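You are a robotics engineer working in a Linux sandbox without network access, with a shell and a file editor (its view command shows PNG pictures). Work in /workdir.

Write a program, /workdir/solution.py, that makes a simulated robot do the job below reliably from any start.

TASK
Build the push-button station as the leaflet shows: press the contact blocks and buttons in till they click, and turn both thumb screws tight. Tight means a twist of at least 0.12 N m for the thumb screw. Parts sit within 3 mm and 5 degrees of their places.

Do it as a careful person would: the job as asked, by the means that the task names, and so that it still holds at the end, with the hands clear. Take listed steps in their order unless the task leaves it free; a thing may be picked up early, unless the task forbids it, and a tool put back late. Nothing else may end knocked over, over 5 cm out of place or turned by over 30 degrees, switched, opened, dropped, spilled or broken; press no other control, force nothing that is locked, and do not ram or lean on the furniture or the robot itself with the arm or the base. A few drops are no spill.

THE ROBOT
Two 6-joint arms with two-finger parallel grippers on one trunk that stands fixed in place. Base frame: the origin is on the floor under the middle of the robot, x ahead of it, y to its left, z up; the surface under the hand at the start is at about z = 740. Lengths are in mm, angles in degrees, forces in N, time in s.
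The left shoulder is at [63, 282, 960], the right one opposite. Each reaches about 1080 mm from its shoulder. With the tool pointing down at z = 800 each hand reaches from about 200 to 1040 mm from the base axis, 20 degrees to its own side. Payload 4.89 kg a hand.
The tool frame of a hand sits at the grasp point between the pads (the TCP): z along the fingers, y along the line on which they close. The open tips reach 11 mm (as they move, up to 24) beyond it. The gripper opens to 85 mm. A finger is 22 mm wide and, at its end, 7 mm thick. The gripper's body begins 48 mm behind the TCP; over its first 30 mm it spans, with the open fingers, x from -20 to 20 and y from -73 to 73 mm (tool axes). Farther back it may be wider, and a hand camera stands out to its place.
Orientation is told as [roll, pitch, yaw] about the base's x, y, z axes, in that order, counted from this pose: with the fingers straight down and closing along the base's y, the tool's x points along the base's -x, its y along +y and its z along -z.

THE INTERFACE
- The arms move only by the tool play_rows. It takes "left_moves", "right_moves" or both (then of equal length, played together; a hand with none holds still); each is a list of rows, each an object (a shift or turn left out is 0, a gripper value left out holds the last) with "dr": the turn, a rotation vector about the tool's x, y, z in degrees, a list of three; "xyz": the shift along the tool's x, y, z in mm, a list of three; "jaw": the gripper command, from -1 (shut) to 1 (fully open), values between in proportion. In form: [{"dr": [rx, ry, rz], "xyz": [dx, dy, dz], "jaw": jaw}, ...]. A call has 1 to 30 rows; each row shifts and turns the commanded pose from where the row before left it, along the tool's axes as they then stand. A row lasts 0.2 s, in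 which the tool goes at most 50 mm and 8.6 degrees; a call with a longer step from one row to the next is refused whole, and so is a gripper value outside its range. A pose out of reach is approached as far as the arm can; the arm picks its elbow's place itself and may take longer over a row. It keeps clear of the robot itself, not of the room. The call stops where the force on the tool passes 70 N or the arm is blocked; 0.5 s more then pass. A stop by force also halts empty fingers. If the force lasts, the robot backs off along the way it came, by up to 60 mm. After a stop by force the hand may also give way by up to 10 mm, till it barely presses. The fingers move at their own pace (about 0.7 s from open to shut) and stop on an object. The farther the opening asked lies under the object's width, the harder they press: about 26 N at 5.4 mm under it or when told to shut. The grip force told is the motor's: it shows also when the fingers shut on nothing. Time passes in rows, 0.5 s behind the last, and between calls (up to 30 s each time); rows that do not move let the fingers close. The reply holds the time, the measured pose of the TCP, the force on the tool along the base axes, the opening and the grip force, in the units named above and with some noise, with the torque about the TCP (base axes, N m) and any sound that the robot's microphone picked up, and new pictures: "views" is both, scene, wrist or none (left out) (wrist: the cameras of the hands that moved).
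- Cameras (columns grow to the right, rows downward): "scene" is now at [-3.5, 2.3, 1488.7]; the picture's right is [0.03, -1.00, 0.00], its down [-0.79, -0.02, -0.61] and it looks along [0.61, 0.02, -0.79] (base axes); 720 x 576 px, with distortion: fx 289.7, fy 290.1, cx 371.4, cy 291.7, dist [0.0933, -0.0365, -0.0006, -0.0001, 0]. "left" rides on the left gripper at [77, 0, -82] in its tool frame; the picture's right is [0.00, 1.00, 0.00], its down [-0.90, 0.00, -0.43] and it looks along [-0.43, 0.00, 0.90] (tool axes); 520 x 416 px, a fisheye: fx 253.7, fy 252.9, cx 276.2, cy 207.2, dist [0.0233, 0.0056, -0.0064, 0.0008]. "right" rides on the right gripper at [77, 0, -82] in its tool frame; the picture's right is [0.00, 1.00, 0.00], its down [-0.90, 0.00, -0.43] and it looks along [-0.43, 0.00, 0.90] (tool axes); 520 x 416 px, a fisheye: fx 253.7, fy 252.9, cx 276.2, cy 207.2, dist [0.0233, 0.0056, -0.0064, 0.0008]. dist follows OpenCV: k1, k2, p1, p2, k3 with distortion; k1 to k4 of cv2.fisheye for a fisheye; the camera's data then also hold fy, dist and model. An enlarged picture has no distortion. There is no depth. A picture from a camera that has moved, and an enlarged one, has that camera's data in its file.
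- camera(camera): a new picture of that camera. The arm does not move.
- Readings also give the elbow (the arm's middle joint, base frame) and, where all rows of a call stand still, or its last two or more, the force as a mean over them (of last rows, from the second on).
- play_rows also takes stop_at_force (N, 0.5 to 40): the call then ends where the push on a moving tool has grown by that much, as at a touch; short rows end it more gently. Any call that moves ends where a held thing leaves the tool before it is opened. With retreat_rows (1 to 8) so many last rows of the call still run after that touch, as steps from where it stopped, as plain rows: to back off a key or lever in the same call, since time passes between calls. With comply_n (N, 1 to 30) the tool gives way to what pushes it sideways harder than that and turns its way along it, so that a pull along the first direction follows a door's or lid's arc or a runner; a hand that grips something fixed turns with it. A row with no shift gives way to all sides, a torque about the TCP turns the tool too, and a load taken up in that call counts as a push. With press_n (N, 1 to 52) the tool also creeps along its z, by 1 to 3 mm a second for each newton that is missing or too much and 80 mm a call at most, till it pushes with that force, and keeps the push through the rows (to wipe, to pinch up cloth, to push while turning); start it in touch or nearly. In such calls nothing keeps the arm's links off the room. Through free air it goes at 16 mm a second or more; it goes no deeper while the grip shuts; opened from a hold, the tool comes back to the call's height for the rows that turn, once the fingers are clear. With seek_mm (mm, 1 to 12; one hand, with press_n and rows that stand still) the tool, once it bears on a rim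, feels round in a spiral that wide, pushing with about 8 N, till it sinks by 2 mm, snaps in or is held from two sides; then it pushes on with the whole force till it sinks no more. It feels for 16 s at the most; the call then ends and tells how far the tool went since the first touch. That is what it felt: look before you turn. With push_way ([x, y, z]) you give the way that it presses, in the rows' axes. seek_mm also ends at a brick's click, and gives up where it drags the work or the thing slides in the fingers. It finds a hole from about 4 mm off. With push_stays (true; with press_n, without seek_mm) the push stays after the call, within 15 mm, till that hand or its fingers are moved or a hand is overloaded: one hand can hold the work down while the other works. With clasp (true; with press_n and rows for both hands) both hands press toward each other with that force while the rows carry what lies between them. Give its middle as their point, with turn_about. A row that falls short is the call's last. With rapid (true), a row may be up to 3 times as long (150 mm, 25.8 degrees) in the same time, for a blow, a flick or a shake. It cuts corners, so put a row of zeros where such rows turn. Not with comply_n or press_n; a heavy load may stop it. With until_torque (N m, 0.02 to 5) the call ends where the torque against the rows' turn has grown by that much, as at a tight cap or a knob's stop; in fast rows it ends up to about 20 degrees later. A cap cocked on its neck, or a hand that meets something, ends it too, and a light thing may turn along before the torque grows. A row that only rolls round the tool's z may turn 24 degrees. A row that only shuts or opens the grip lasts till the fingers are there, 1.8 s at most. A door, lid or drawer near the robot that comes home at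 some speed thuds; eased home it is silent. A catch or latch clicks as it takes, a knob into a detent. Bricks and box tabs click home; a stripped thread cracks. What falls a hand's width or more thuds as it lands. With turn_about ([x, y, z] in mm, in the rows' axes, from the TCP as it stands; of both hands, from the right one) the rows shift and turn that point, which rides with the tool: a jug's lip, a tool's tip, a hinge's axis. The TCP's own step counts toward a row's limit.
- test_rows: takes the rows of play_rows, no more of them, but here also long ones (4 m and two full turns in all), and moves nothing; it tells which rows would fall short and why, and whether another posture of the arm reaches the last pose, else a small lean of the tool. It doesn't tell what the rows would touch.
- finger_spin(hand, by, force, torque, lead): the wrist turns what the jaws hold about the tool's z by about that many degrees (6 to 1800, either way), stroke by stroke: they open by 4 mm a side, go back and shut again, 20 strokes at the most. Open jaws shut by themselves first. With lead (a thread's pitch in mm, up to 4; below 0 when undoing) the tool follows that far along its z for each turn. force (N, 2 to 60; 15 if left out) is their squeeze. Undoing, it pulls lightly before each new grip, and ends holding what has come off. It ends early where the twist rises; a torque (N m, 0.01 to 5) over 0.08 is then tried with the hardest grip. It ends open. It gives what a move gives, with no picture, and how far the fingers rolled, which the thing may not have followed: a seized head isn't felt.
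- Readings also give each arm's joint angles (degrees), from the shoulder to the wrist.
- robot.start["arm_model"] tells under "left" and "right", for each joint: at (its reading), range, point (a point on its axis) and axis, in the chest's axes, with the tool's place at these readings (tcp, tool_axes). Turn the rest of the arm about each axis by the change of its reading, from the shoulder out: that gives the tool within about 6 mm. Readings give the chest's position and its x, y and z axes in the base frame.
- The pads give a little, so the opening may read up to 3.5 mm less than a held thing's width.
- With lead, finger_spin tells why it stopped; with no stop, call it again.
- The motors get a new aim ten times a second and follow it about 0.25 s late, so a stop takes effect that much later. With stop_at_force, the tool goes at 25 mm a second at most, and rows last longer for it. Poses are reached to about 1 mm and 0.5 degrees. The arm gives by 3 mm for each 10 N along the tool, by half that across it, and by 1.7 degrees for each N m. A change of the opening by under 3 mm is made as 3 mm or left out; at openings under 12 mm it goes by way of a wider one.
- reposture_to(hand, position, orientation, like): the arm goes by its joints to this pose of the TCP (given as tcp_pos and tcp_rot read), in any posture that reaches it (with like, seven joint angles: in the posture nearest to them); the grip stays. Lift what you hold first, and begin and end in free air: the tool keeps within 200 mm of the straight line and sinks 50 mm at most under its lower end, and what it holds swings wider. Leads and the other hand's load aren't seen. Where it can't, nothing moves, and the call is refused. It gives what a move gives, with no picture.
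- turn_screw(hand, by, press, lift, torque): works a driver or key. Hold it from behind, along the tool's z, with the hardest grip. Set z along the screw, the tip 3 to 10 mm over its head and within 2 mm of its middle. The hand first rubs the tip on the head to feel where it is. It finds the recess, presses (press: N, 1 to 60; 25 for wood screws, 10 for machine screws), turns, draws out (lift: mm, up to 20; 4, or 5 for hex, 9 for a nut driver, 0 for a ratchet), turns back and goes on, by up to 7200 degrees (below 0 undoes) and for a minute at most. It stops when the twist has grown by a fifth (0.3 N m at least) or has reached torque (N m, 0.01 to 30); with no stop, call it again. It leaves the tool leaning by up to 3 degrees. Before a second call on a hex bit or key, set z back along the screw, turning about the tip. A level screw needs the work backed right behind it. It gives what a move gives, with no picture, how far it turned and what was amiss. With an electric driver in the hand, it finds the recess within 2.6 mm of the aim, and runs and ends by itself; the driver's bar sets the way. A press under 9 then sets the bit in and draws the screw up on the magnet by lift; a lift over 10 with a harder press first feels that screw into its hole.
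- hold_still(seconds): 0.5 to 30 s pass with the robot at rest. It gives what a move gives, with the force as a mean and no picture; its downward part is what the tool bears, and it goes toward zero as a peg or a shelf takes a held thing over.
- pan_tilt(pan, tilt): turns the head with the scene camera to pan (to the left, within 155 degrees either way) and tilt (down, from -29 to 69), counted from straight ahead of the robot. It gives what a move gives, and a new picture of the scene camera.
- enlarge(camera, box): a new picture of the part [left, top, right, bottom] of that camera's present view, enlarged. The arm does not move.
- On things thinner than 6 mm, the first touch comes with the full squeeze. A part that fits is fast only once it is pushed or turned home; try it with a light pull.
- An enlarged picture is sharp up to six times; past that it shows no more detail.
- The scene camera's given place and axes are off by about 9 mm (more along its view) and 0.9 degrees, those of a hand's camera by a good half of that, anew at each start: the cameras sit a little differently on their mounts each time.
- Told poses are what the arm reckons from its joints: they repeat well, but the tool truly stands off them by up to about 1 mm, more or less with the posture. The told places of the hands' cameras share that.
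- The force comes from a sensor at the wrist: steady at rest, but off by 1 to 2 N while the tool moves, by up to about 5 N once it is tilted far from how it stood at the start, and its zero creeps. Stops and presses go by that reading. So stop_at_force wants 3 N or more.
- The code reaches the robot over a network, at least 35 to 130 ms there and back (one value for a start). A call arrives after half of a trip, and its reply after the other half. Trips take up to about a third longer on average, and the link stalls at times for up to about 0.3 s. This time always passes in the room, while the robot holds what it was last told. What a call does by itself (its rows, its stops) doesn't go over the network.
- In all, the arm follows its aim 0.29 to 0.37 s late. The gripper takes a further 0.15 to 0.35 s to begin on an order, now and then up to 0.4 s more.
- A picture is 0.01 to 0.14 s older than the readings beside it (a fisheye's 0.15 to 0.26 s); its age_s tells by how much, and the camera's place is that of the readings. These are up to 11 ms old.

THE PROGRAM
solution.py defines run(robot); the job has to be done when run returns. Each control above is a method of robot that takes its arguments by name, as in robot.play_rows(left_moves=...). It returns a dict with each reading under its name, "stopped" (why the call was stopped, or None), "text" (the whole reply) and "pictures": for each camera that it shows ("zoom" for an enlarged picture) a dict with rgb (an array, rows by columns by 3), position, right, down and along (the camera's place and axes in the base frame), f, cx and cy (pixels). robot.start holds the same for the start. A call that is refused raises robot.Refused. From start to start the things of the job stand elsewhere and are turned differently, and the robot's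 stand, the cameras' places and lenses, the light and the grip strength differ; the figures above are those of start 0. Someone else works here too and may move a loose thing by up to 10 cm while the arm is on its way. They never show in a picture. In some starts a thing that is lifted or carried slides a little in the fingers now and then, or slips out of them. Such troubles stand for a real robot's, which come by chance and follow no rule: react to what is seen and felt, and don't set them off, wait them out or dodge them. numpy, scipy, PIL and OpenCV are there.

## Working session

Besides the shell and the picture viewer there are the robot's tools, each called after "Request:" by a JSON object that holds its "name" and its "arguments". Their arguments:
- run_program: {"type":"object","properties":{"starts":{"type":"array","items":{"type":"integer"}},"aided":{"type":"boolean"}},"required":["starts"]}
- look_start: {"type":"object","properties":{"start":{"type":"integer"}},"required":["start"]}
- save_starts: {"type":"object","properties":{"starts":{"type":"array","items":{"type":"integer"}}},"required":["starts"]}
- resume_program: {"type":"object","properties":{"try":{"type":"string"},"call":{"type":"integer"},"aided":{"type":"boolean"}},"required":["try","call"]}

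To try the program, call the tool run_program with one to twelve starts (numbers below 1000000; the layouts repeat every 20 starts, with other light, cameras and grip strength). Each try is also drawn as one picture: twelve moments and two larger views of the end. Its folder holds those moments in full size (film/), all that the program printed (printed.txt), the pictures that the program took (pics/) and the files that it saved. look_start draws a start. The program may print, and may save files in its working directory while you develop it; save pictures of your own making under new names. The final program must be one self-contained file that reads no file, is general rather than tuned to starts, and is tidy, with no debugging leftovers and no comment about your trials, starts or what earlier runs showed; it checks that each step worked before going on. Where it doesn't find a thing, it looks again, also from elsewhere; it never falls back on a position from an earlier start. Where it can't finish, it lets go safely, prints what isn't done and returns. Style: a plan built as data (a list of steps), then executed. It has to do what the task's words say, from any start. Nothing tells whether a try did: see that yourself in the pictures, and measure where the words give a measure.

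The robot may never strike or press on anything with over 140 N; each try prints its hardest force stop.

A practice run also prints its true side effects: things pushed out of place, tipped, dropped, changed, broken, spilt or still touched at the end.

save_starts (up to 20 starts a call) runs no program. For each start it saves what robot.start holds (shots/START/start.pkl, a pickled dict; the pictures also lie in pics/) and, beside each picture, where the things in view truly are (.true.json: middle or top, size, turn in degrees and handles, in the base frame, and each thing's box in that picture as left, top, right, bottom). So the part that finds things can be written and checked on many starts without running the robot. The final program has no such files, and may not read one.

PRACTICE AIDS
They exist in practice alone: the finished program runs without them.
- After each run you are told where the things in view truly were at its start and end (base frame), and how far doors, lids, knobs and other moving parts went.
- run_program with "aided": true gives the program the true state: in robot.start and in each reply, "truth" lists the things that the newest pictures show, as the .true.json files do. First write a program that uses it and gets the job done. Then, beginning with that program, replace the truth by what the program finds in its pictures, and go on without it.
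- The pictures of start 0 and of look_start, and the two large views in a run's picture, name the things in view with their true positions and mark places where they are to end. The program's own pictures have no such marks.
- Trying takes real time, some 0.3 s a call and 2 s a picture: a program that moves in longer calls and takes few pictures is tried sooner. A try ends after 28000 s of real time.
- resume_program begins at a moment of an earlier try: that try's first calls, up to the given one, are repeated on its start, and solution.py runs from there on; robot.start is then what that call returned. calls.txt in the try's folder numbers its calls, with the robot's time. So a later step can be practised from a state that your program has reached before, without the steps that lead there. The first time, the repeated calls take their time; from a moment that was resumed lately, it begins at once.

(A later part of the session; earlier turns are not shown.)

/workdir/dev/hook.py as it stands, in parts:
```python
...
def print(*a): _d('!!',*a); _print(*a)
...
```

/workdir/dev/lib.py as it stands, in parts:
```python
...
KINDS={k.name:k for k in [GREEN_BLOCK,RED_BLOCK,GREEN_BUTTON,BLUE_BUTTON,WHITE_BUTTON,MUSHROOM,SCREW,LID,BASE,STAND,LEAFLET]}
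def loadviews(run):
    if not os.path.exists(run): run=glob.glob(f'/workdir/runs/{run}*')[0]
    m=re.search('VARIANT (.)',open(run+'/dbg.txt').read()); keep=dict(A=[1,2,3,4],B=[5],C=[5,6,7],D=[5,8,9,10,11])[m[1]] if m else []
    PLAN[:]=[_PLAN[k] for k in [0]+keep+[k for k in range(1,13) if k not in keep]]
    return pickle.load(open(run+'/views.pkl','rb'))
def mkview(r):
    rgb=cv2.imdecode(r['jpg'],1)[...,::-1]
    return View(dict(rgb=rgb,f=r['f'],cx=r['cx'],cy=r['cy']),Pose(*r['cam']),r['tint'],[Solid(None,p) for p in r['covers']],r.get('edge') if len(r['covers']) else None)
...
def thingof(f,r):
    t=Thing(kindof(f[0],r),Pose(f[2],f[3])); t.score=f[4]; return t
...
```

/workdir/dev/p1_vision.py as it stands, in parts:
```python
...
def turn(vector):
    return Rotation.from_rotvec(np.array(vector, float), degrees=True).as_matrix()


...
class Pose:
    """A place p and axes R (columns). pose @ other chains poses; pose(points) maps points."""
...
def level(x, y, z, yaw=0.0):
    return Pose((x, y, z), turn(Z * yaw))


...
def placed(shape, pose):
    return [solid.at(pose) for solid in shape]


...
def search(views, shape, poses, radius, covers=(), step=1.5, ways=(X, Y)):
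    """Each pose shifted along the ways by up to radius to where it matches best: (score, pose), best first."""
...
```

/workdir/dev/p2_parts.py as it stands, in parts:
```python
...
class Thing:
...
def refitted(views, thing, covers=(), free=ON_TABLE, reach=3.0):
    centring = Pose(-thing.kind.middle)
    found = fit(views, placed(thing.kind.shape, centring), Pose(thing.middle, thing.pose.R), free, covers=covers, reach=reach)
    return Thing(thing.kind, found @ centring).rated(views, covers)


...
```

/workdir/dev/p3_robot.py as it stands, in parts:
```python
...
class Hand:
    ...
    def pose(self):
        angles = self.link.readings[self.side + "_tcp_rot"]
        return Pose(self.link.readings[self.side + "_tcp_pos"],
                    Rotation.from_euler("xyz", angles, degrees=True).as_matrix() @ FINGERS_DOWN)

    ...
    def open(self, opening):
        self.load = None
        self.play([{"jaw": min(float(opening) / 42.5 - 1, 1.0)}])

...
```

```bash
cd /workdir; cat dev/p5_job.py
```

```text
# ---------------------------------------------------------------- the steps

TWIST_ASKED, TWIST_ENOUGH = 0.22, 0.16
THREAD = 0.8
ATTEMPTS = 20

Step = namedtuple("Step", "title action kind place joint", defaults=(None, None, None))
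# Heights of a part above its place. hover: where it is lined up; mouth: where it meets the rim;
# guided: below this it may feel round for the way in; slack: where it comes to rest before it is secured.
Joint = namedtuple("Joint", "hover mouth guided slack yaws secure")


def get_ready(bench, step):
    """Learns how the three cameras sit, finds the parts, and notes what else stands on the table."""
    bench.things = []
    bench.survey()
    targets = [bench.station, *(bench.of_kind(LID) or [bench.station])]
    targets = min((targets, targets[::-1]), key=lambda pair: max(hand.span(t.middle) for hand, t in zip(bench.hands, pair)))
    found = [bench.calibrate(hand, target) for hand, target in zip(bench.hands, targets)]
    clear_away(bench, step)
    bench.head.correct(found)
    bench.things = list({thing.kind: thing for thing in found}.values())
    bench.station = next(thing for thing in found if thing.kind is not LID)
    bench.survey()
    if not bench.loose - Counter(thing.kind for thing in bench.things):
        bench.foreign = cKDTree(bench.clutter[:, :2])


def places_for(step):
    """A part's place in the station's frame, in each of the turns in which it may go in."""
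    return [step.place @ Pose(R=turn(Z * yaw)) for yaw in step.joint.yaws]


def hover(bench, hand, step, anew=False):
    """Takes the hand above a part's place (anew: from another side); returns that place, turned to suit the hand.

    The lid is held aside, over the table, so that the camera sees past it to the base.
    """
    bench.park(bench.other(hand))
    tools = [hand.load.pose.inverse()] if hand.load else [tool_at(step.kind.grips[0], flip=flip) for flip in (0, 180)]
    asides = (-95, 95) if hand.load and step.kind is LID else (0,)
    places, options, costs = [], [], []
    for tool, place, aside in itertools.product(tools, places_for(step), asides):
        goal = bench.station.pose @ place @ tool
        above = hand.within_span((goal @ Pose(Y * aside)).shifted(Z * step.joint.hover))
        places.append(place)
        options.append([above, goal.shifted(Z * step.joint.mouth)])
        costs.append(length(above.p - hand.pose.p) / 2 + 10 * max(beyond(bench.edge, above.p) + 50, 0)
                     + 300 * (anew and abs(wrap(goal.yaw - hand.pose.yaw)) < 60))
    return places[bench.go(hand, options, None if hand.load else step.kind.grips[0].width + 10, bench.station, costs)]


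def look_at_place(bench, hand, step):
    middle = (bench.station.pose @ step.place)(step.kind.middle)
    if hand.load:
        middle = (middle + hand.held.middle) / 2
    return hand.look(middle, 100 + step.kind.size * 1.3)


def insert(bench, hand, step):
    """Lines the held part up with its place and lowers it in as far as it goes freely."""
    joint, bench.link.sounds = step.joint, ""
    place = hover(bench, hand, step)
    view = look_at_place(bench, hand, step)
    hand.check_load(view)
    goal = bench.sight_station([view], hand.held.shape) @ place @ hand.load.pose.inverse()
    if lean_of(goal) > 25:
        bench.set_down(hand)
        raise Setback(f"the {step.kind.name} sits too askew in the fingers")
    hand.follow([goal.shifted(Z * min(joint.mouth + 20, joint.hover))], step=20)
    if hand.feel(goal.shifted(Z * (joint.mouth + 3))) > 3:
        raise Setback(f"the {step.kind.name} met something on its way in")
    hand.follow([goal.shifted(Z * (joint.mouth + 3))], within=0.4, step=10)
    hand.feel(goal.shifted(Z * -2), step=2)

    def height():
        return hand.pose.p[2] - goal.p[2]

    entered = joint.slack + max(1.6, (joint.mouth - joint.slack) / 4)
    if entered < height() < joint.guided and not bench.link.clicked:
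        hand.press(7, seek=3)
    if entered < height() and not bench.link.clicked:
        raise Setback(f"the {step.kind.name} did not go in")


def misfit(bench, hand, step):
    """Looks how a part sits: (mm aside, mm too high, degrees askew)."""
    view = look_at_place(bench, hand, step)
    if hand.load:
        hand.check_load(view)
        home, part = bench.sight_station([view], hand.held.shape) @ step.place, hand.held
    else:
        sight = bench.sight_station([view], added=[(step.kind, step.place)])
        home = (bench.station.pose if step.kind is LID else sight) @ step.place
        covers = covers_near([Thing(bench.station.kind, sight)], home.p) if step.kind is not LID else ()
        parts = [refitted([view], Thing(step.kind, home.shifted(Z * z)), covers, (0.5, 0.5, 3, 2, 2, 2), 2.0)
                 for z in (0, step.joint.slack + 3)]
        part = max(parts, key=lambda thing: thing.score)
        if part.score < SURE:
            raise Setback(f"the {step.kind.name} is not in its place")
    offset = home.inverse() @ part.pose
    return length(offset.p[:2]), offset.p[2], np.degrees(np.arccos(min(offset.R[2, 2], 1)))


def sits(bench, hand, step, height):
    """Whether a part is in its place and at most so much too high. A free hand looks from up to three sides."""
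    for look in range(1 if hand.load else 3):
        if not hand.load:
            hover(bench, hand, step, anew=look > 0)
        with contextlib.suppress(Setback):
            if np.less(misfit(bench, hand, step), (2.0, height, 4.0)).all():
                return True
    return False


def confirm(bench, hand, step):
    if not sits(bench, hand, step, 2.5):
        raise Setback(f"the {step.kind.name} does not sit right")


def snap_in(bench, hand, step):
    """Presses a part home till it clicks: in the grip, and failing that, with the shut finger tips on its top."""
    if hand.load:
        hand.press(19)
        if not bench.link.clicked:
            hand.press(19, seek=3)
        if not bench.link.clicked and not sits(bench, hand, step, step.joint.slack + 2):
            raise Setback(f"the {step.kind.name} is stuck on the rim")
        hand.let_go()
    if not bench.link.clicked:
        if not sits(bench, hand, step, step.joint.slack + 3):
            raise Setback(f"the {step.kind.name} does not stand in its place")
        goal = Pose((bench.station.pose @ step.place)(Z * (step.kind.height + tip_of(0))), tool_axes(hand.pose.yaw))
        hand.shut()
        hand.follow([goal.shifted(Z * 8)], within=0.6, step=15)
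        if hand.feel(goal.shifted(Z * -6), step=2) < 2:
            raise Setback(f"the finger tips did not meet the {step.kind.name}")
        hand.press(36)
        hand.back_off()
    if not bench.link.clicked:
        confirm(bench, hand, step)


def lay_on(bench, hand, step):
    if hand.load:
        hand.press(8)
        hand.let_go()
    confirm(bench, hand, step)


def twist_told(stopped):
    """The twist in N m that a spin of the fingers reached, read from why it stopped."""
    figure = re.search(r"about (\d+\.\d+) N m", stopped)
    return float(figure[1]) if figure else TWIST_ASKED * ("torque asked" in stopped)


def tighten(bench, hand, step):
    """Turns a thumb screw down with the fingers till the twist is there."""
    if hand.load:
        hand.let_go()
    if not sits(bench, hand, step, step.joint.slack + 3):
        raise Setback("the thumb screw is not in its hole")
    point = (bench.station.pose @ step.place @ tool_at(step.kind.grips[0])).p
    hand.follow([Pose(point + Z * 20, tool_axes(hand.pose.yaw))], within=0.6)
    if hand.feel(Pose(point, tool_axes(hand.pose.yaw))) > 2:
        raise Setback("the fingers did not get round the thumb screw")
    for _ in range(5):
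        hand.follow([Pose(point, tool_axes(hand.pose.yaw))], within=0.6)
        stopped = bench.link.call("finger_spin", hand=hand.side, by=1080, torque=TWIST_ASKED, lead=THREAD)["stopped"]
        if stopped:
            break
    hand.back_off()
    if twist_told(stopped or "") < TWIST_ENOUGH:
        raise Setback(f"the thumb screw did not come tight: {stopped or 'it keeps turning'}")
    confirm(bench, hand, step)


def already_there(bench, hand, step):
    """Looks for a part that has ended up in or on the station; tells whether it stands in its place."""
    station, home = bench.station, Thing(step.kind, bench.station.pose @ step.place)
    bench.things = [thing for thing in bench.things if thing.kind is not step.kind or not station.near(thing.middle, 45)]
    missing = len(bench.of_kind(step.kind)) < bench.loose[step.kind]
    stray = bench.locate(hand, step.kind, station.middle, 150, [home.pose])
    at_home = stray and stray.pose.R[2, 2] > 0.9 and length(stray.middle - home.middle) < step.joint.slack + 6
    if not (at_home if stray else missing):
        return False
    bench.replace(stray)
    if sits(bench, hand, step, step.joint.slack + 2):
        return True
    bench.replace(None, stray)
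    return False


def fit_part(bench, step):
    """Fetches a part, puts it into its place, secures it and checks how it sits."""
    if bench.holder and bench.holder.grip.use == "fit" and not bench.measure(bench.holder, bench.station, 110):
        bench.set_down(bench.holder)
    if not bench.holder:
        bench.survey()
    point = (bench.station.pose @ step.place).p
    hand = bench.handiest(point)[0]
    if bench.holder or not bench.wary or not already_there(bench, hand, step):
        fitters = [hand] + [other for other in bench.hands if other.reaches(point)]
        hand = bench.fetch(step.kind, fitters, [bench.station.pose @ place for place in places_for(step)])
        insert(bench, hand, step)
    step.joint.secure(bench, hand, step)
    bench.add_to_station(step.kind, step.place)


def clear_away(bench, step):
    if bench.holder:
        bench.set_down(bench.holder)
    for hand in bench.hands:
        bench.park(hand)


def recover(bench):
    """Frees the hands from whatever they touch, the empty one first."""
    for hand in sorted(bench.hands, key=lambda hand: hand.load is not None):
        if hand.load and not hand.holds():
            hand.load = None
        hand.leeway, hand.fumbles = UNSURE, hand.fumbles + 1
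        if hand.pose.p[2] < TABLE + 130 or lean_of(hand.pose) > 30:
            hand.back_off(45)


SEAT = Joint(hover=45, mouth=4.3, guided=7, slack=1.2, yaws=(0, 180), secure=snap_in)
POSTS = Joint(hover=32, mouth=22, guided=25, slack=0, yaws=(0,), secure=lay_on)
BOSS = Joint(hover=42, mouth=16, guided=13.8, slack=4.8, yaws=range(0, 360, 45), secure=tighten)
BORE = Joint(hover=46, mouth=14, guided=17, slack=1.2, yaws=(90, 270, 70, 110, 250, 290), secure=snap_in)

PLAN = [
    Step("finding the parts", get_ready),
    Step("first green contact block", fit_part, GREEN_BLOCK, Pose((SEATS[0], 0, FLOOR)), SEAT),
    Step("second green contact block", fit_part, GREEN_BLOCK, Pose((SEATS[1], 0, FLOOR)), SEAT),
    Step("third green contact block", fit_part, GREEN_BLOCK, Pose((SEATS[2], 0, FLOOR)), SEAT),
    Step("red contact block", fit_part, RED_BLOCK, Pose((SEATS[3], 0, FLOOR)), SEAT),
    Step("lid", fit_part, LID, Pose((0, 0, RIM)), POSTS),
    Step("first thumb screw", fit_part, SCREW, Pose((HOLES[0], 0, DECK - 16)), BOSS),
    Step("second thumb screw", fit_part, SCREW, Pose((HOLES[1], 0, DECK - 16)), BOSS),
    Step("green button", fit_part, GREEN_BUTTON, Pose((SEATS[0], 0, DECK - 14)), BORE),
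    Step("blue button", fit_part, BLUE_BUTTON, Pose((SEATS[1], 0, DECK - 14)), BORE),
    Step("white button", fit_part, WHITE_BUTTON, Pose((SEATS[2], 0, DECK - 14)), BORE),
    Step("mushroom button", fit_part, MUSHROOM, Pose((SEATS[3], 0, DECK - 14)), BORE),
    Step("taking the hands away", clear_away),
]


def carry_out(bench, step):
    """Tries a step till it has worked; tells whether it has."""
    bench.link.sounds = ""
    for attempt in range(ATTEMPTS):
        bench.wary = attempt > 0
        try:
            if bench.wary:
                recover(bench)
            step.action(bench, step)
            return True
        except (Setback, ValueError) as setback:
            print(f"{step.title}: {setback}")
    return False


def run(robot):
    bench = Bench(robot, [step.kind for step in PLAN if step.kind])
    for number, step in enumerate(PLAN):
        if not carry_out(bench, step):
            carry_out(bench, PLAN[-1])
            print("Not done:", ", ".join(step.title for step in PLAN[number:-1]) or step.title)
            return
    print("The station is built.")
```

```bash
cd /workdir; cat dev/hook.py; cat dev/lib.py; cat dev/sub.py; cat dev/S.py; ls runs | awk -F_ '{print $1}' | uniq -c | tail -15; du -sh runs; df -h . | tail -1
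```

```text
# ================= dev only =================
import pickle as _pk, time as _tm, traceback as _tb, sys as _sys
_log=open('dbg.txt','w'); _B={}; _views=[]
def _d(*a):
    b=_B.get('link'); _log.write(f"{b.readings['clock'] if b else 0:.0f} v{_B.get('v','')} "+' '.join(map(str,a))+'\n'); _log.flush()
def _P(p): return f"{np.round(p.p,1).tolist()}/{np.round(turn_of(p.R),1).tolist()}"
def _T(t): return f"<{t.kind.name} t{np.degrees(np.arccos(np.clip(t.pose.R[2,2],-1,1))):.0f} {np.round(t.middle,1).tolist()} y{t.pose.yaw:.1f} s{t.score:.2f}>"
def _F(x):
    if isinstance(x,Thing): return _T(x)
    if isinstance(x,Pose): return _P(x)
    if isinstance(x,Hand): return x.side
    if isinstance(x,Kind): return x.name
    if isinstance(x,Step): return x.title
    if isinstance(x,(Bench,View)): return ''
    if isinstance(x,np.ndarray): return str(np.round(x,1).tolist())
    if isinstance(x,(float,np.floating)): return f'{x:.2f}'
    if isinstance(x,(list,tuple)): return '['+' '.join(_F(y) for y in x[:14])+']'
    return str(x)
def _wrap(owner,name,after=None,args=True):
    f=getattr(owner,name) if owner else globals()[name]
    def g(*a,**k):
        t=_tm.process_time(); r=f(*a,**k)
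        _d(name,' '.join(_F(x) for x in a) if args else '','->',_F(r),after(a,r) if after else '',f'({_tm.process_time()-t:.1f}s)' if _tm.process_time()-t>1 else '')
        return r
    if owner: setattr(owner,name,g)
    else: globals()[name]=g
_call=Link.call
def _c(self,control,**k):
    _B['link']=self; r=_call(self,control,**k)
    if control=='enlarge' and r.get('truth') is not None: _B['truth']=r['truth']
    if 'left the tool' in str(r.get('stopped')): _d('DROP at',r['left_tcp_pos'],r['right_tcp_pos'])
    if r.get('truth'): _B['truth']=r['truth']
    ex={a:b for a,b in r.items() if b and not a.startswith(('clock','text','pictures','truth','chest','head','left_','right_','left joints','right joints','taken','every','stopped in','left hand would','right hand would','hardest press','stops so far'))}
    if control=='test_rows' and 'short' in r['text']: _d('  test',r['text'][:150])
    if ex: _d('  ',control,{a:(b.split('; the commanded')[0].replace('the force on the tool changed by as much as was asked','touch')[-90:] if isinstance(b,str) else b) for a,b in ex.items()})
    return r
Link.call=_c
_vi=View.__init__
def _v(self,picture,camera,tint,covers=(),edge=None):
    _vi(self,picture,camera,tint,covers,edge); b=_B.get('bench')
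    self.rec=dict(n=len(_views),jpg=cv2.imencode('.png',picture['rgb'][...,::-1])[1],f=picture['f'],cx=picture['cx'],cy=picture['cy'],cam=(camera.p,camera.R),tint=tint,
      covers=[s.points for s in covers],truth=_B.get('truth'),clock=_B['link'].readings['clock'],fits=[],who=_sys._getframe(2).f_code.co_name,
      hands={h.side:((h.pose.p,h.pose.R),h.opening,(h.load.kind.name,h.grip.use,h.load.pose.p,h.load.pose.R,h.leeway) if h.load else None) for h in b.hands},fitted=len(b.fitted),things=[(t.kind.name,0,t.pose.p,t.pose.R,t.score) for t in b.things],edge=b.edge)
    _views.append(self.rec); _B['v']=self.rec['n']
View.__init__=_v
_lk=Thing.rated
def _rated(thing,views,covers=()):
    _lk(thing,views,covers)
    for view in views: view.rec['fits'].append((thing.kind.name,len(views),thing.pose.p,thing.pose.R,thing.score))
    return thing
Thing.rated=_rated
_bi=Bench.__init__
def _b(self,*a): _B['bench']=self; _bi(self,*a)
Bench.__init__=_b
_seen=[]
def _news(b):
    new=[t for t in b.things if not any(t is o for o in _seen)]; _seen[:]=b.things
    miss=(Counter([STAND,LEAFLET])+b.loose)-Counter(t.kind for t in b.things)
    return (' '.join(_T(t) for t in new) if len(new)<5 else f'{len(new)} new, min score {min(t.score for t in new):.2f} odd '+' '.join(_T(t) for t in new if not np.allclose(t.pose.R[2],t.kind.rests[0].R[2],atol=0.02)))+f' clutter {len(b.clutter)} '+('MISSING '+str([k.name for k in miss.elements()]) if miss else '')
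_wrap(Bench,'survey',lambda a,r:_news(a[0]))
_wrap(Bench,'measure'); _wrap(Bench,'calibrate',lambda a,r:_P(a[1].mount)); _wrap(Bench,'locate',lambda a,r:_tt(r)); _wrap(Bench,'hunt'); _wrap(Bench,'set_down')
def _L(h):
    l=h.load; z=l.pose.R[:,2]; return f"mid{np.round(l.middle,1).tolist()} pitch{np.degrees(np.arctan2(z[0],-z[2])):.1f}"
def _tr(h):
    T=_B.get('truth')
    if not T: return ''
    k=h.load.kind; c=h.held.pose((k.skin.min(axis=0)+k.skin.max(axis=0))/2)
    t=min(T,key=lambda t:length(np.array(t['centre'])-c)); return f"err{np.round(h.pose.R.T@(c-t['centre']),1).tolist()} truetilt {t['tilt']} vs {np.degrees(np.arccos(min(1,h.held.pose.R[2,2]))):.0f}"
def _tt(t):
    T=_B.get('truth')
    if not T or t is None: return ''
    k=t.kind; c=t.pose((k.skin.min(axis=0)+k.skin.max(axis=0))/2); u=min(T,key=lambda u:length(np.array(u['centre'])-c))
    return f"true {u['name']} err{np.round(c-u['centre'],1).tolist()} tilt {u['tilt']}"
_wrap(Head,'correct',lambda a,r:_P(a[0].error),False)
_wrap(Hand,'take',lambda a,r:f'{a[0].side} {a[0].load.kind.name} {a[0].grip.use}{a[0].grip.width} {a[0].opening} {_L(a[0])} lean{lean_of(a[0].pose):.0f}',False); _wrap(Hand,'check_load',lambda a,r:_L(a[0])+f" s{max(f[4] for f in a[1].rec['fits']):.2f} "+_tr(a[0]))
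_wrap(Hand,'feel',lambda a,r:np.round(a[0].pose.p-a[1].p,1),False); _wrap(Hand,'press',lambda a,r:np.round(a[0].pose.p,1))
_wrap(Bench,'sight_station',lambda a,r:f"s{a[1][0].rec['fits'][-1][4]:.2f}",False); _wrap(None,'misfit'); _wrap(None,'carry_out')
_print=print
def print(*a): _d('!!',*a); _print(*a)
_run=run
def run(robot):
    try: _run(robot)
    except Exception: _d(_tb.format_exc()); _print('CRASH',_tb.format_exc()[-600:])
    finally: _pk.dump(_views,open('views.pkl','wb'))
_fit0=Bench.add_to_station
def _fit1(self,kind,place):
    _fit0(self,kind,place); T=_B.get('truth') or []; c=(self.station.pose@place)((kind.skin.min(axis=0)+kind.skin.max(axis=0))/2)
    if T: u=min(T,key=lambda u:length(np.array(u['centre'])-c)); _d('FITTED',kind.name,u['name'],np.round(u['centre']-c,1).tolist(),'tilt',u['tilt'])
Bench.add_to_station=_fit1
"""dev: executes the program parts in one namespace"""
import re, pickle, glob, json, time, os
from PIL import Image
_D='/workdir/dev/'
for _f in sorted(glob.glob(_D+'p[0-9]_*.py')): exec(compile(open(_f).read(),_f,'exec'))
_PLAN=list(PLAN)
def campose(p):
    A=np.column_stack([p['right'],p['down'],p['along']]); U,_,V=np.linalg.svd(A)
    return Pose(p['position'],U@V)
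def draw(view, shapes, covers=(), size=None, r=1):
    im=np.clip(view.rgb*170/view.light,0,255).astype(np.uint8).copy()
    for sh in shapes:
        l=outline(view,sh,covers,spacing=4)
        for u,v in view.project(l.points): cv2.circle(im,(int(round(u)),int(round(v))),r,(255,0,255),-1)
    return im if size is None else cv2.resize(im,(size,int(size*im.shape[0]/im.shape[1])),interpolation=cv2.INTER_AREA)
def classes(view):
    cols=dict(green=(0,200,0),red=(230,0,0),blue=(0,0,255),yellow=(240,220,0),table=(150,110,70))
    im=sum(view.maps[k][...,None]*np.array(c) for k,c in cols.items())
    im=im+(view.maps['grey']-view.maps['black']-view.maps['white']).clip(0,1)[...,None]*110+view.maps['white'][...,None]*255
    return im.clip(0,255).astype(np.uint8)
def sheet(ims,cols,out='/workdir/pics/m.png'):
    h=max(i.shape[0] for i in ims); w=max(i.shape[1] for i in ims)
    W=np.zeros((h*((len(ims)+cols-1)//cols),w*cols,3),np.uint8)
    for k,i in enumerate(ims): W[k//cols*h:k//cols*h+i.shape[0],k%cols*w:k%cols*w+i.shape[1]]=i
    Image.fromarray(W).save(out)
KINDS={k.name:k for k in [GREEN_BLOCK,RED_BLOCK,GREEN_BUTTON,BLUE_BUTTON,WHITE_BUTTON,MUSHROOM,SCREW,LID,BASE,STAND,LEAFLET]}
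def loadviews(run):
    if not os.path.exists(run): run=glob.glob(f'/workdir/runs/{run}*')[0]
    m=re.search('VARIANT (.)',open(run+'/dbg.txt').read()); keep=dict(A=[1,2,3,4],B=[5],C=[5,6,7],D=[5,8,9,10,11])[m[1]] if m else []
    PLAN[:]=[_PLAN[k] for k in [0]+keep+[k for k in range(1,13) if k not in keep]]
    return pickle.load(open(run+'/views.pkl','rb'))
def mkview(r):
    rgb=cv2.imdecode(r['jpg'],1)[...,::-1]
    return View(dict(rgb=rgb,f=r['f'],cx=r['cx'],cy=r['cy']),Pose(*r['cam']),r['tint'],[Solid(None,p) for p in r['covers']],r.get('edge') if len(r['covers']) else None)
def kindof(name,r):
    if name=='station': return assembled([(s.kind,s.place) for s in PLAN if s.kind][:r['fitted']])
    return KINDS[name]
def thingof(f,r):
    t=Thing(kindof(f[0],r),Pose(f[2],f[3])); t.score=f[4]; return t
def drawcovers(view,im):
    for s in view.covers:
        h=cv2.convexHull(np.clip(view.project(s.points),-1e4,1e4).astype(np.int32)); cv2.polylines(im,[h],True,(0,255,255),1)
    return im
def sub(f,a,b,n=1):
    s=open(f).read(); assert s.count(a)>=1,(f,a)
    if n==1: assert s.count(a)==1,(f,a,s.count(a))
    open(f,'w').write(s.replace(a,b))
p1,p2,p3,p4,p5=['/workdir/dev/'+x for x in('p1_vision.py','p2_parts.py','p3_robot.py','p4_bench.py','p5_job.py')]
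# compact list of setbacks: S.py run-prefix
import sys,glob,re,itertools
for d in sorted(sum([glob.glob(f'/workdir/runs/{a}*') for a in sys.argv[1:]],[])):
    ev=[]
    for l in open(d+'/dbg.txt'):
        m=re.match(r'\d+ v(\d*) (!!|PRACTICE DROP) (.*)',l)
        if not m: continue
        t=m[3].replace('thumb screw','screw').replace(' contact block','').replace(' button','').replace('the ','')
        if m[2]!='!!': ev.append((m[1],'D')); continue
        t=re.sub(r': .* slipped out of (\w)\w+ hand',r' slip\1',t)
        ev.append((m[1],t[:75]))
    out=[]
    for k,g in itertools.groupby(ev,key=lambda e:e[1]):
        g=list(g); out.append('D' if k=='D' else f"v{g[0][0]} {k}"+(f" x{len(g)}" if len(g)>1 else '')+';')
    print(d.split('/')[-1],' '.join(out))
      1 017
      1 018
      4 019
      4 020
     12 021
     10 022
     12 023
      8 024
     12 025
     12 026
     12 027
     12 028
      1 029
      1 030
      1 031
11G	runs
/dev/vda        252G   12G   70G  15% /
```

```bash
cd /workdir; cat dev/x_tort.py dev/mk_tort.py; cat dev/x_drop.py
```

```text
# dev only: the program itself lets parts fall on and beside the station, to practise the recovery
TORT_SEED=1; TORT={'lid':2}; TORT_N=1; TORT_ONLY=None
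_ins0=insert; _cnt=Counter(); _rng={}
def insert(bench,hand,step):
    g=_rng.setdefault('g',np.random.default_rng([TORT_SEED,int(abs(bench.link.robot.start['left_tcp_pos'][0])*10)]))
    _cnt[step.title]+=1
    if _cnt[step.title]<=TORT.get(step.kind.name.split()[-1],TORT_N):
        place=hover(bench,hand,step); goal=bench.station.pose@place@hand.load.pose.inverse()
        off=bench.station.pose.R@(np.array([g.uniform(-25,25),g.uniform(-80,80),0]) if step.kind is LID else np.array([g.uniform(-45,45),g.uniform(-45,45),0]))
        hand.follow([goal.shifted(off+Z*step.joint.hover)],within=3)
        _d('PRACTICE DROP',step.kind.name,np.round(off))
        hand.link.call('play_rows',**{hand.side+'_moves':[{'jaw':min((hand.opening+8)/42.5-1,1)}]})
        hand.play([{'jaw':-1.0}]); raise Setback('practice')
    _ins0(bench,hand,step)
_wrap(Bench,'drag_clear')
_print=lambda *a: None if a and ':' in str(a[0]) and not str(a[0]).startswith('Not') else __import__('builtins').print(*a)
# mk_tort.py SEED A:0,1 B:2,3 ...  -> x_var.py (choice of practice plan by start)
import sys,pickle
M={}
for a in sys.argv[2:]:
    v,ss=a.split(':')
    for s in ss.split(','):
        st=pickle.load(open(f'/workdir/shots/{s}/start.pkl','rb')); M[tuple(st['left_tcp_pos'][:2])+tuple(st['right_tcp_pos'][:2])]=v
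open('/workdir/dev/x_var.py','w').write(f'''
TORT_SEED={sys.argv[1]}; _M={M!r}
_parts=[s.kind for s in PLAN if s.kind]; ATTEMPTS=12
_bi2=Bench.__init__
def _b2(self,robot,parts): _bi2(self,robot,_parts)
Bench.__init__=_b2
_run2=run
def run(robot):
    global TORT
    key=np.array(list(robot.start['left_tcp_pos'][:2])+list(robot.start['right_tcp_pos'][:2])); v=_M[min(_M,key=lambda k:length(key-k))]
    keep,TORT=dict(A=([1,2,3,4],dict(block=2)),B=([5],dict(lid=3)),C=([5,6,7],dict(lid=0,screw=2)),D=([5,8,9,10,11],dict(lid=0,button=2)))[v]
    PLAN[:]=[PLAN[k] for k in [0]+keep+[12]]; _d('VARIANT',v); _run2(robot)
''')
print(','.join(s for a in sys.argv[2:] for s in a.split(':')[1].split(',')))
# dev only: the program itself opens its fingers now and then, to practise the recovery
DROP_P=0.25; DROP_SEED=1
_take0,_play0=Hand.take,Hand.play; _rng={}
def _take(self,*a):
    _take0(self,*a)
    g=_rng.setdefault('g',np.random.default_rng([DROP_SEED,int(abs(self.link.robot.start['left_tcp_pos'][0])*10)]))
    self._drop=self.link.readings['clock']+g.uniform(2,10) if g.random()<DROP_P else None
def _play(self,rows,**o):
    if self.load and getattr(self,'_drop',None) and not o and len(rows)>2:
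        k=max(int((self._drop-self.link.readings['clock'])/0.2),0)
        if k<len(rows):
            self._drop=None; rows=[dict(r) for r in rows[:k+3]]; rows[k]['jaw']=min((self.opening+8)/42.5-1,1)
            rows=rows+[{},{},{}]
            for first in range(0,len(rows),30): self.link.call('play_rows',**{self.side+'_moves':rows[first:first+30]})
            _d('PRACTICE DROP',self.load.kind.name,self.grip.use,np.round(self.held.middle))
            return _play0(self,[{'jaw':-1.0}])
    return _play0(self,rows,**o)
Hand.take,Hand.play=_take,_play
_print=lambda *a: None if a and ':' in str(a[0]) and not str(a[0]).startswith('Not') else __import__('builtins').print(*a)
```

```bash
cd /workdir; cat > dev/t10.py <<'E'
exec(open('/workdir/dev/lib.py').read())
import sys
for run in sorted(glob.glob('/workdir/runs/027_*'))[int(sys.argv[1])::2][:4]:
    V=loadviews(run); out=[]
    for r in V:
        if r['who']!='look_at_place': continue
        held=[(h[0],h[2]) for h in r['hands'].values() if h[2]]
        st=[f for f in r['fits'] if f[0]=='station']
        if not held or not st: continue
        (tp,tR),(name,use,lp,lR,lee)=held[0]
        k=KINDS[name]; cov=placed(k.shape,Pose(tp,tR)@Pose(lp,lR))
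        v=mkview(r); t=thingof(st[-1],r); sc=[]
        for dx in (-42,42):
            p=level(*t.pose.p[:2],TABLE,t.pose.yaw)@Pose(X*dx)
            _,s=search([v],t.kind.shape,[p@Pose(R=turn(Z*y)) for y in (-2,0,2)],12,cov)[0]
            sc.append(refitted([v],Thing(t.kind,s),cov,ON_LEVEL,2.0).score)
        out.append(f"{r['fitted']}:{t.score:.2f}/{max(sc):.2f}")
    print(run[-10:],' '.join(out),flush=True)
E
python3 dev/t10.py 0 > /tmp/a.txt & python3 dev/t10.py 1 > /tmp/b.txt; wait; cat /tmp/a.txt /tmp/b.txt; grep -h sight_station runs/02[567]*/dbg.txt | grep -o ' s[0-9.]*' | sort | uniq -c | head -30
```

```text
27_start21 0:0.90/0.74 1:0.88/0.59 2:0.90/0.62 3:0.89/0.56 4:0.76/0.39 5:0.77/0.30 6:0.76/0.28 7:0.92/0.57 8:0.93/0.52 9:0.88/0.31 10:0.81/0.27
27_start23 0:0.90/0.72 1:0.91/0.60 2:0.92/0.63 3:0.87/0.54 4:0.78/0.38 5:0.77/0.36 6:0.82/0.32 7:0.91/0.58 8:0.89/0.47 9:0.88/0.35 10:0.80/0.31
27_start28 0:0.87/0.69 1:0.85/0.56 2:0.89/0.60 3:0.87/0.52 4:0.60/0.32 5:0.85/0.34 6:0.82/0.33 7:0.64/0.33 8:0.87/0.45 9:0.88/0.37 10:0.69/0.29
27_start30 0:0.88/0.64 1:0.87/0.57 2:0.84/0.57 3:0.85/0.50 4:0.57/0.33 5:0.83/0.30 6:0.82/0.40 7:0.81/0.42 8:0.73/0.38 9:0.73/0.36 10:0.72/0.27
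27_start22 0:0.81/0.60 1:0.80/0.49 2:0.81/0.53 3:0.83/0.50 4:0.74/0.35 5:0.84/0.39 6:0.86/0.45 7:0.77/0.42 8:0.87/0.39 9:0.87/0.42 10:0.71/0.31
27_start26 0:0.88/0.69 1:0.78/0.45 1:0.78/0.45 2:0.78/0.52 3:0.82/0.50 4:0.68/0.32 5:0.91/0.48 6:0.74/0.28 7:0.90/0.57 8:0.91/0.40 9:0.88/0.39 10:0.75/0.30
27_start29 0:0.87/0.65 1:0.85/0.53 2:0.85/0.59 3:0.86/0.53 4:0.71/0.39 5:0.87/0.42 6:0.85/0.39 7:0.68/0.36 8:0.86/0.45 9:0.88/0.41 10:0.74/0.33
27_start31 0:0.87/0.65 1:0.87/0.56 2:0.84/0.57 3:0.86/0.52 4:0.53/0.33 5:0.81/0.31 6:0.82/0.42 7:0.79/0.41 8:0.74/0.29 9:0.75/0.35 10:0.76/0.44
    494  s
    219  s0.00
      1  s0.53
      1  s0.57
      2  s0.58
      4  s0.59
      2  s0.60
     14  s0.61
     16  s0.62
     11  s0.63
     22  s0.64
     30  s0.65
     29  s0.66
     10  s0.67
     16  s0.68
      8  s0.69
      5  s0.70
     11  s0.71
     13  s0.72
     34  s0.73
     11  s0.74
     11  s0.75
     11  s0.76
     11  s0.77
     16  s0.78
     10  s0.79
     11  s0.80
     24  s0.81
     20  s0.82
      9  s0.83
```

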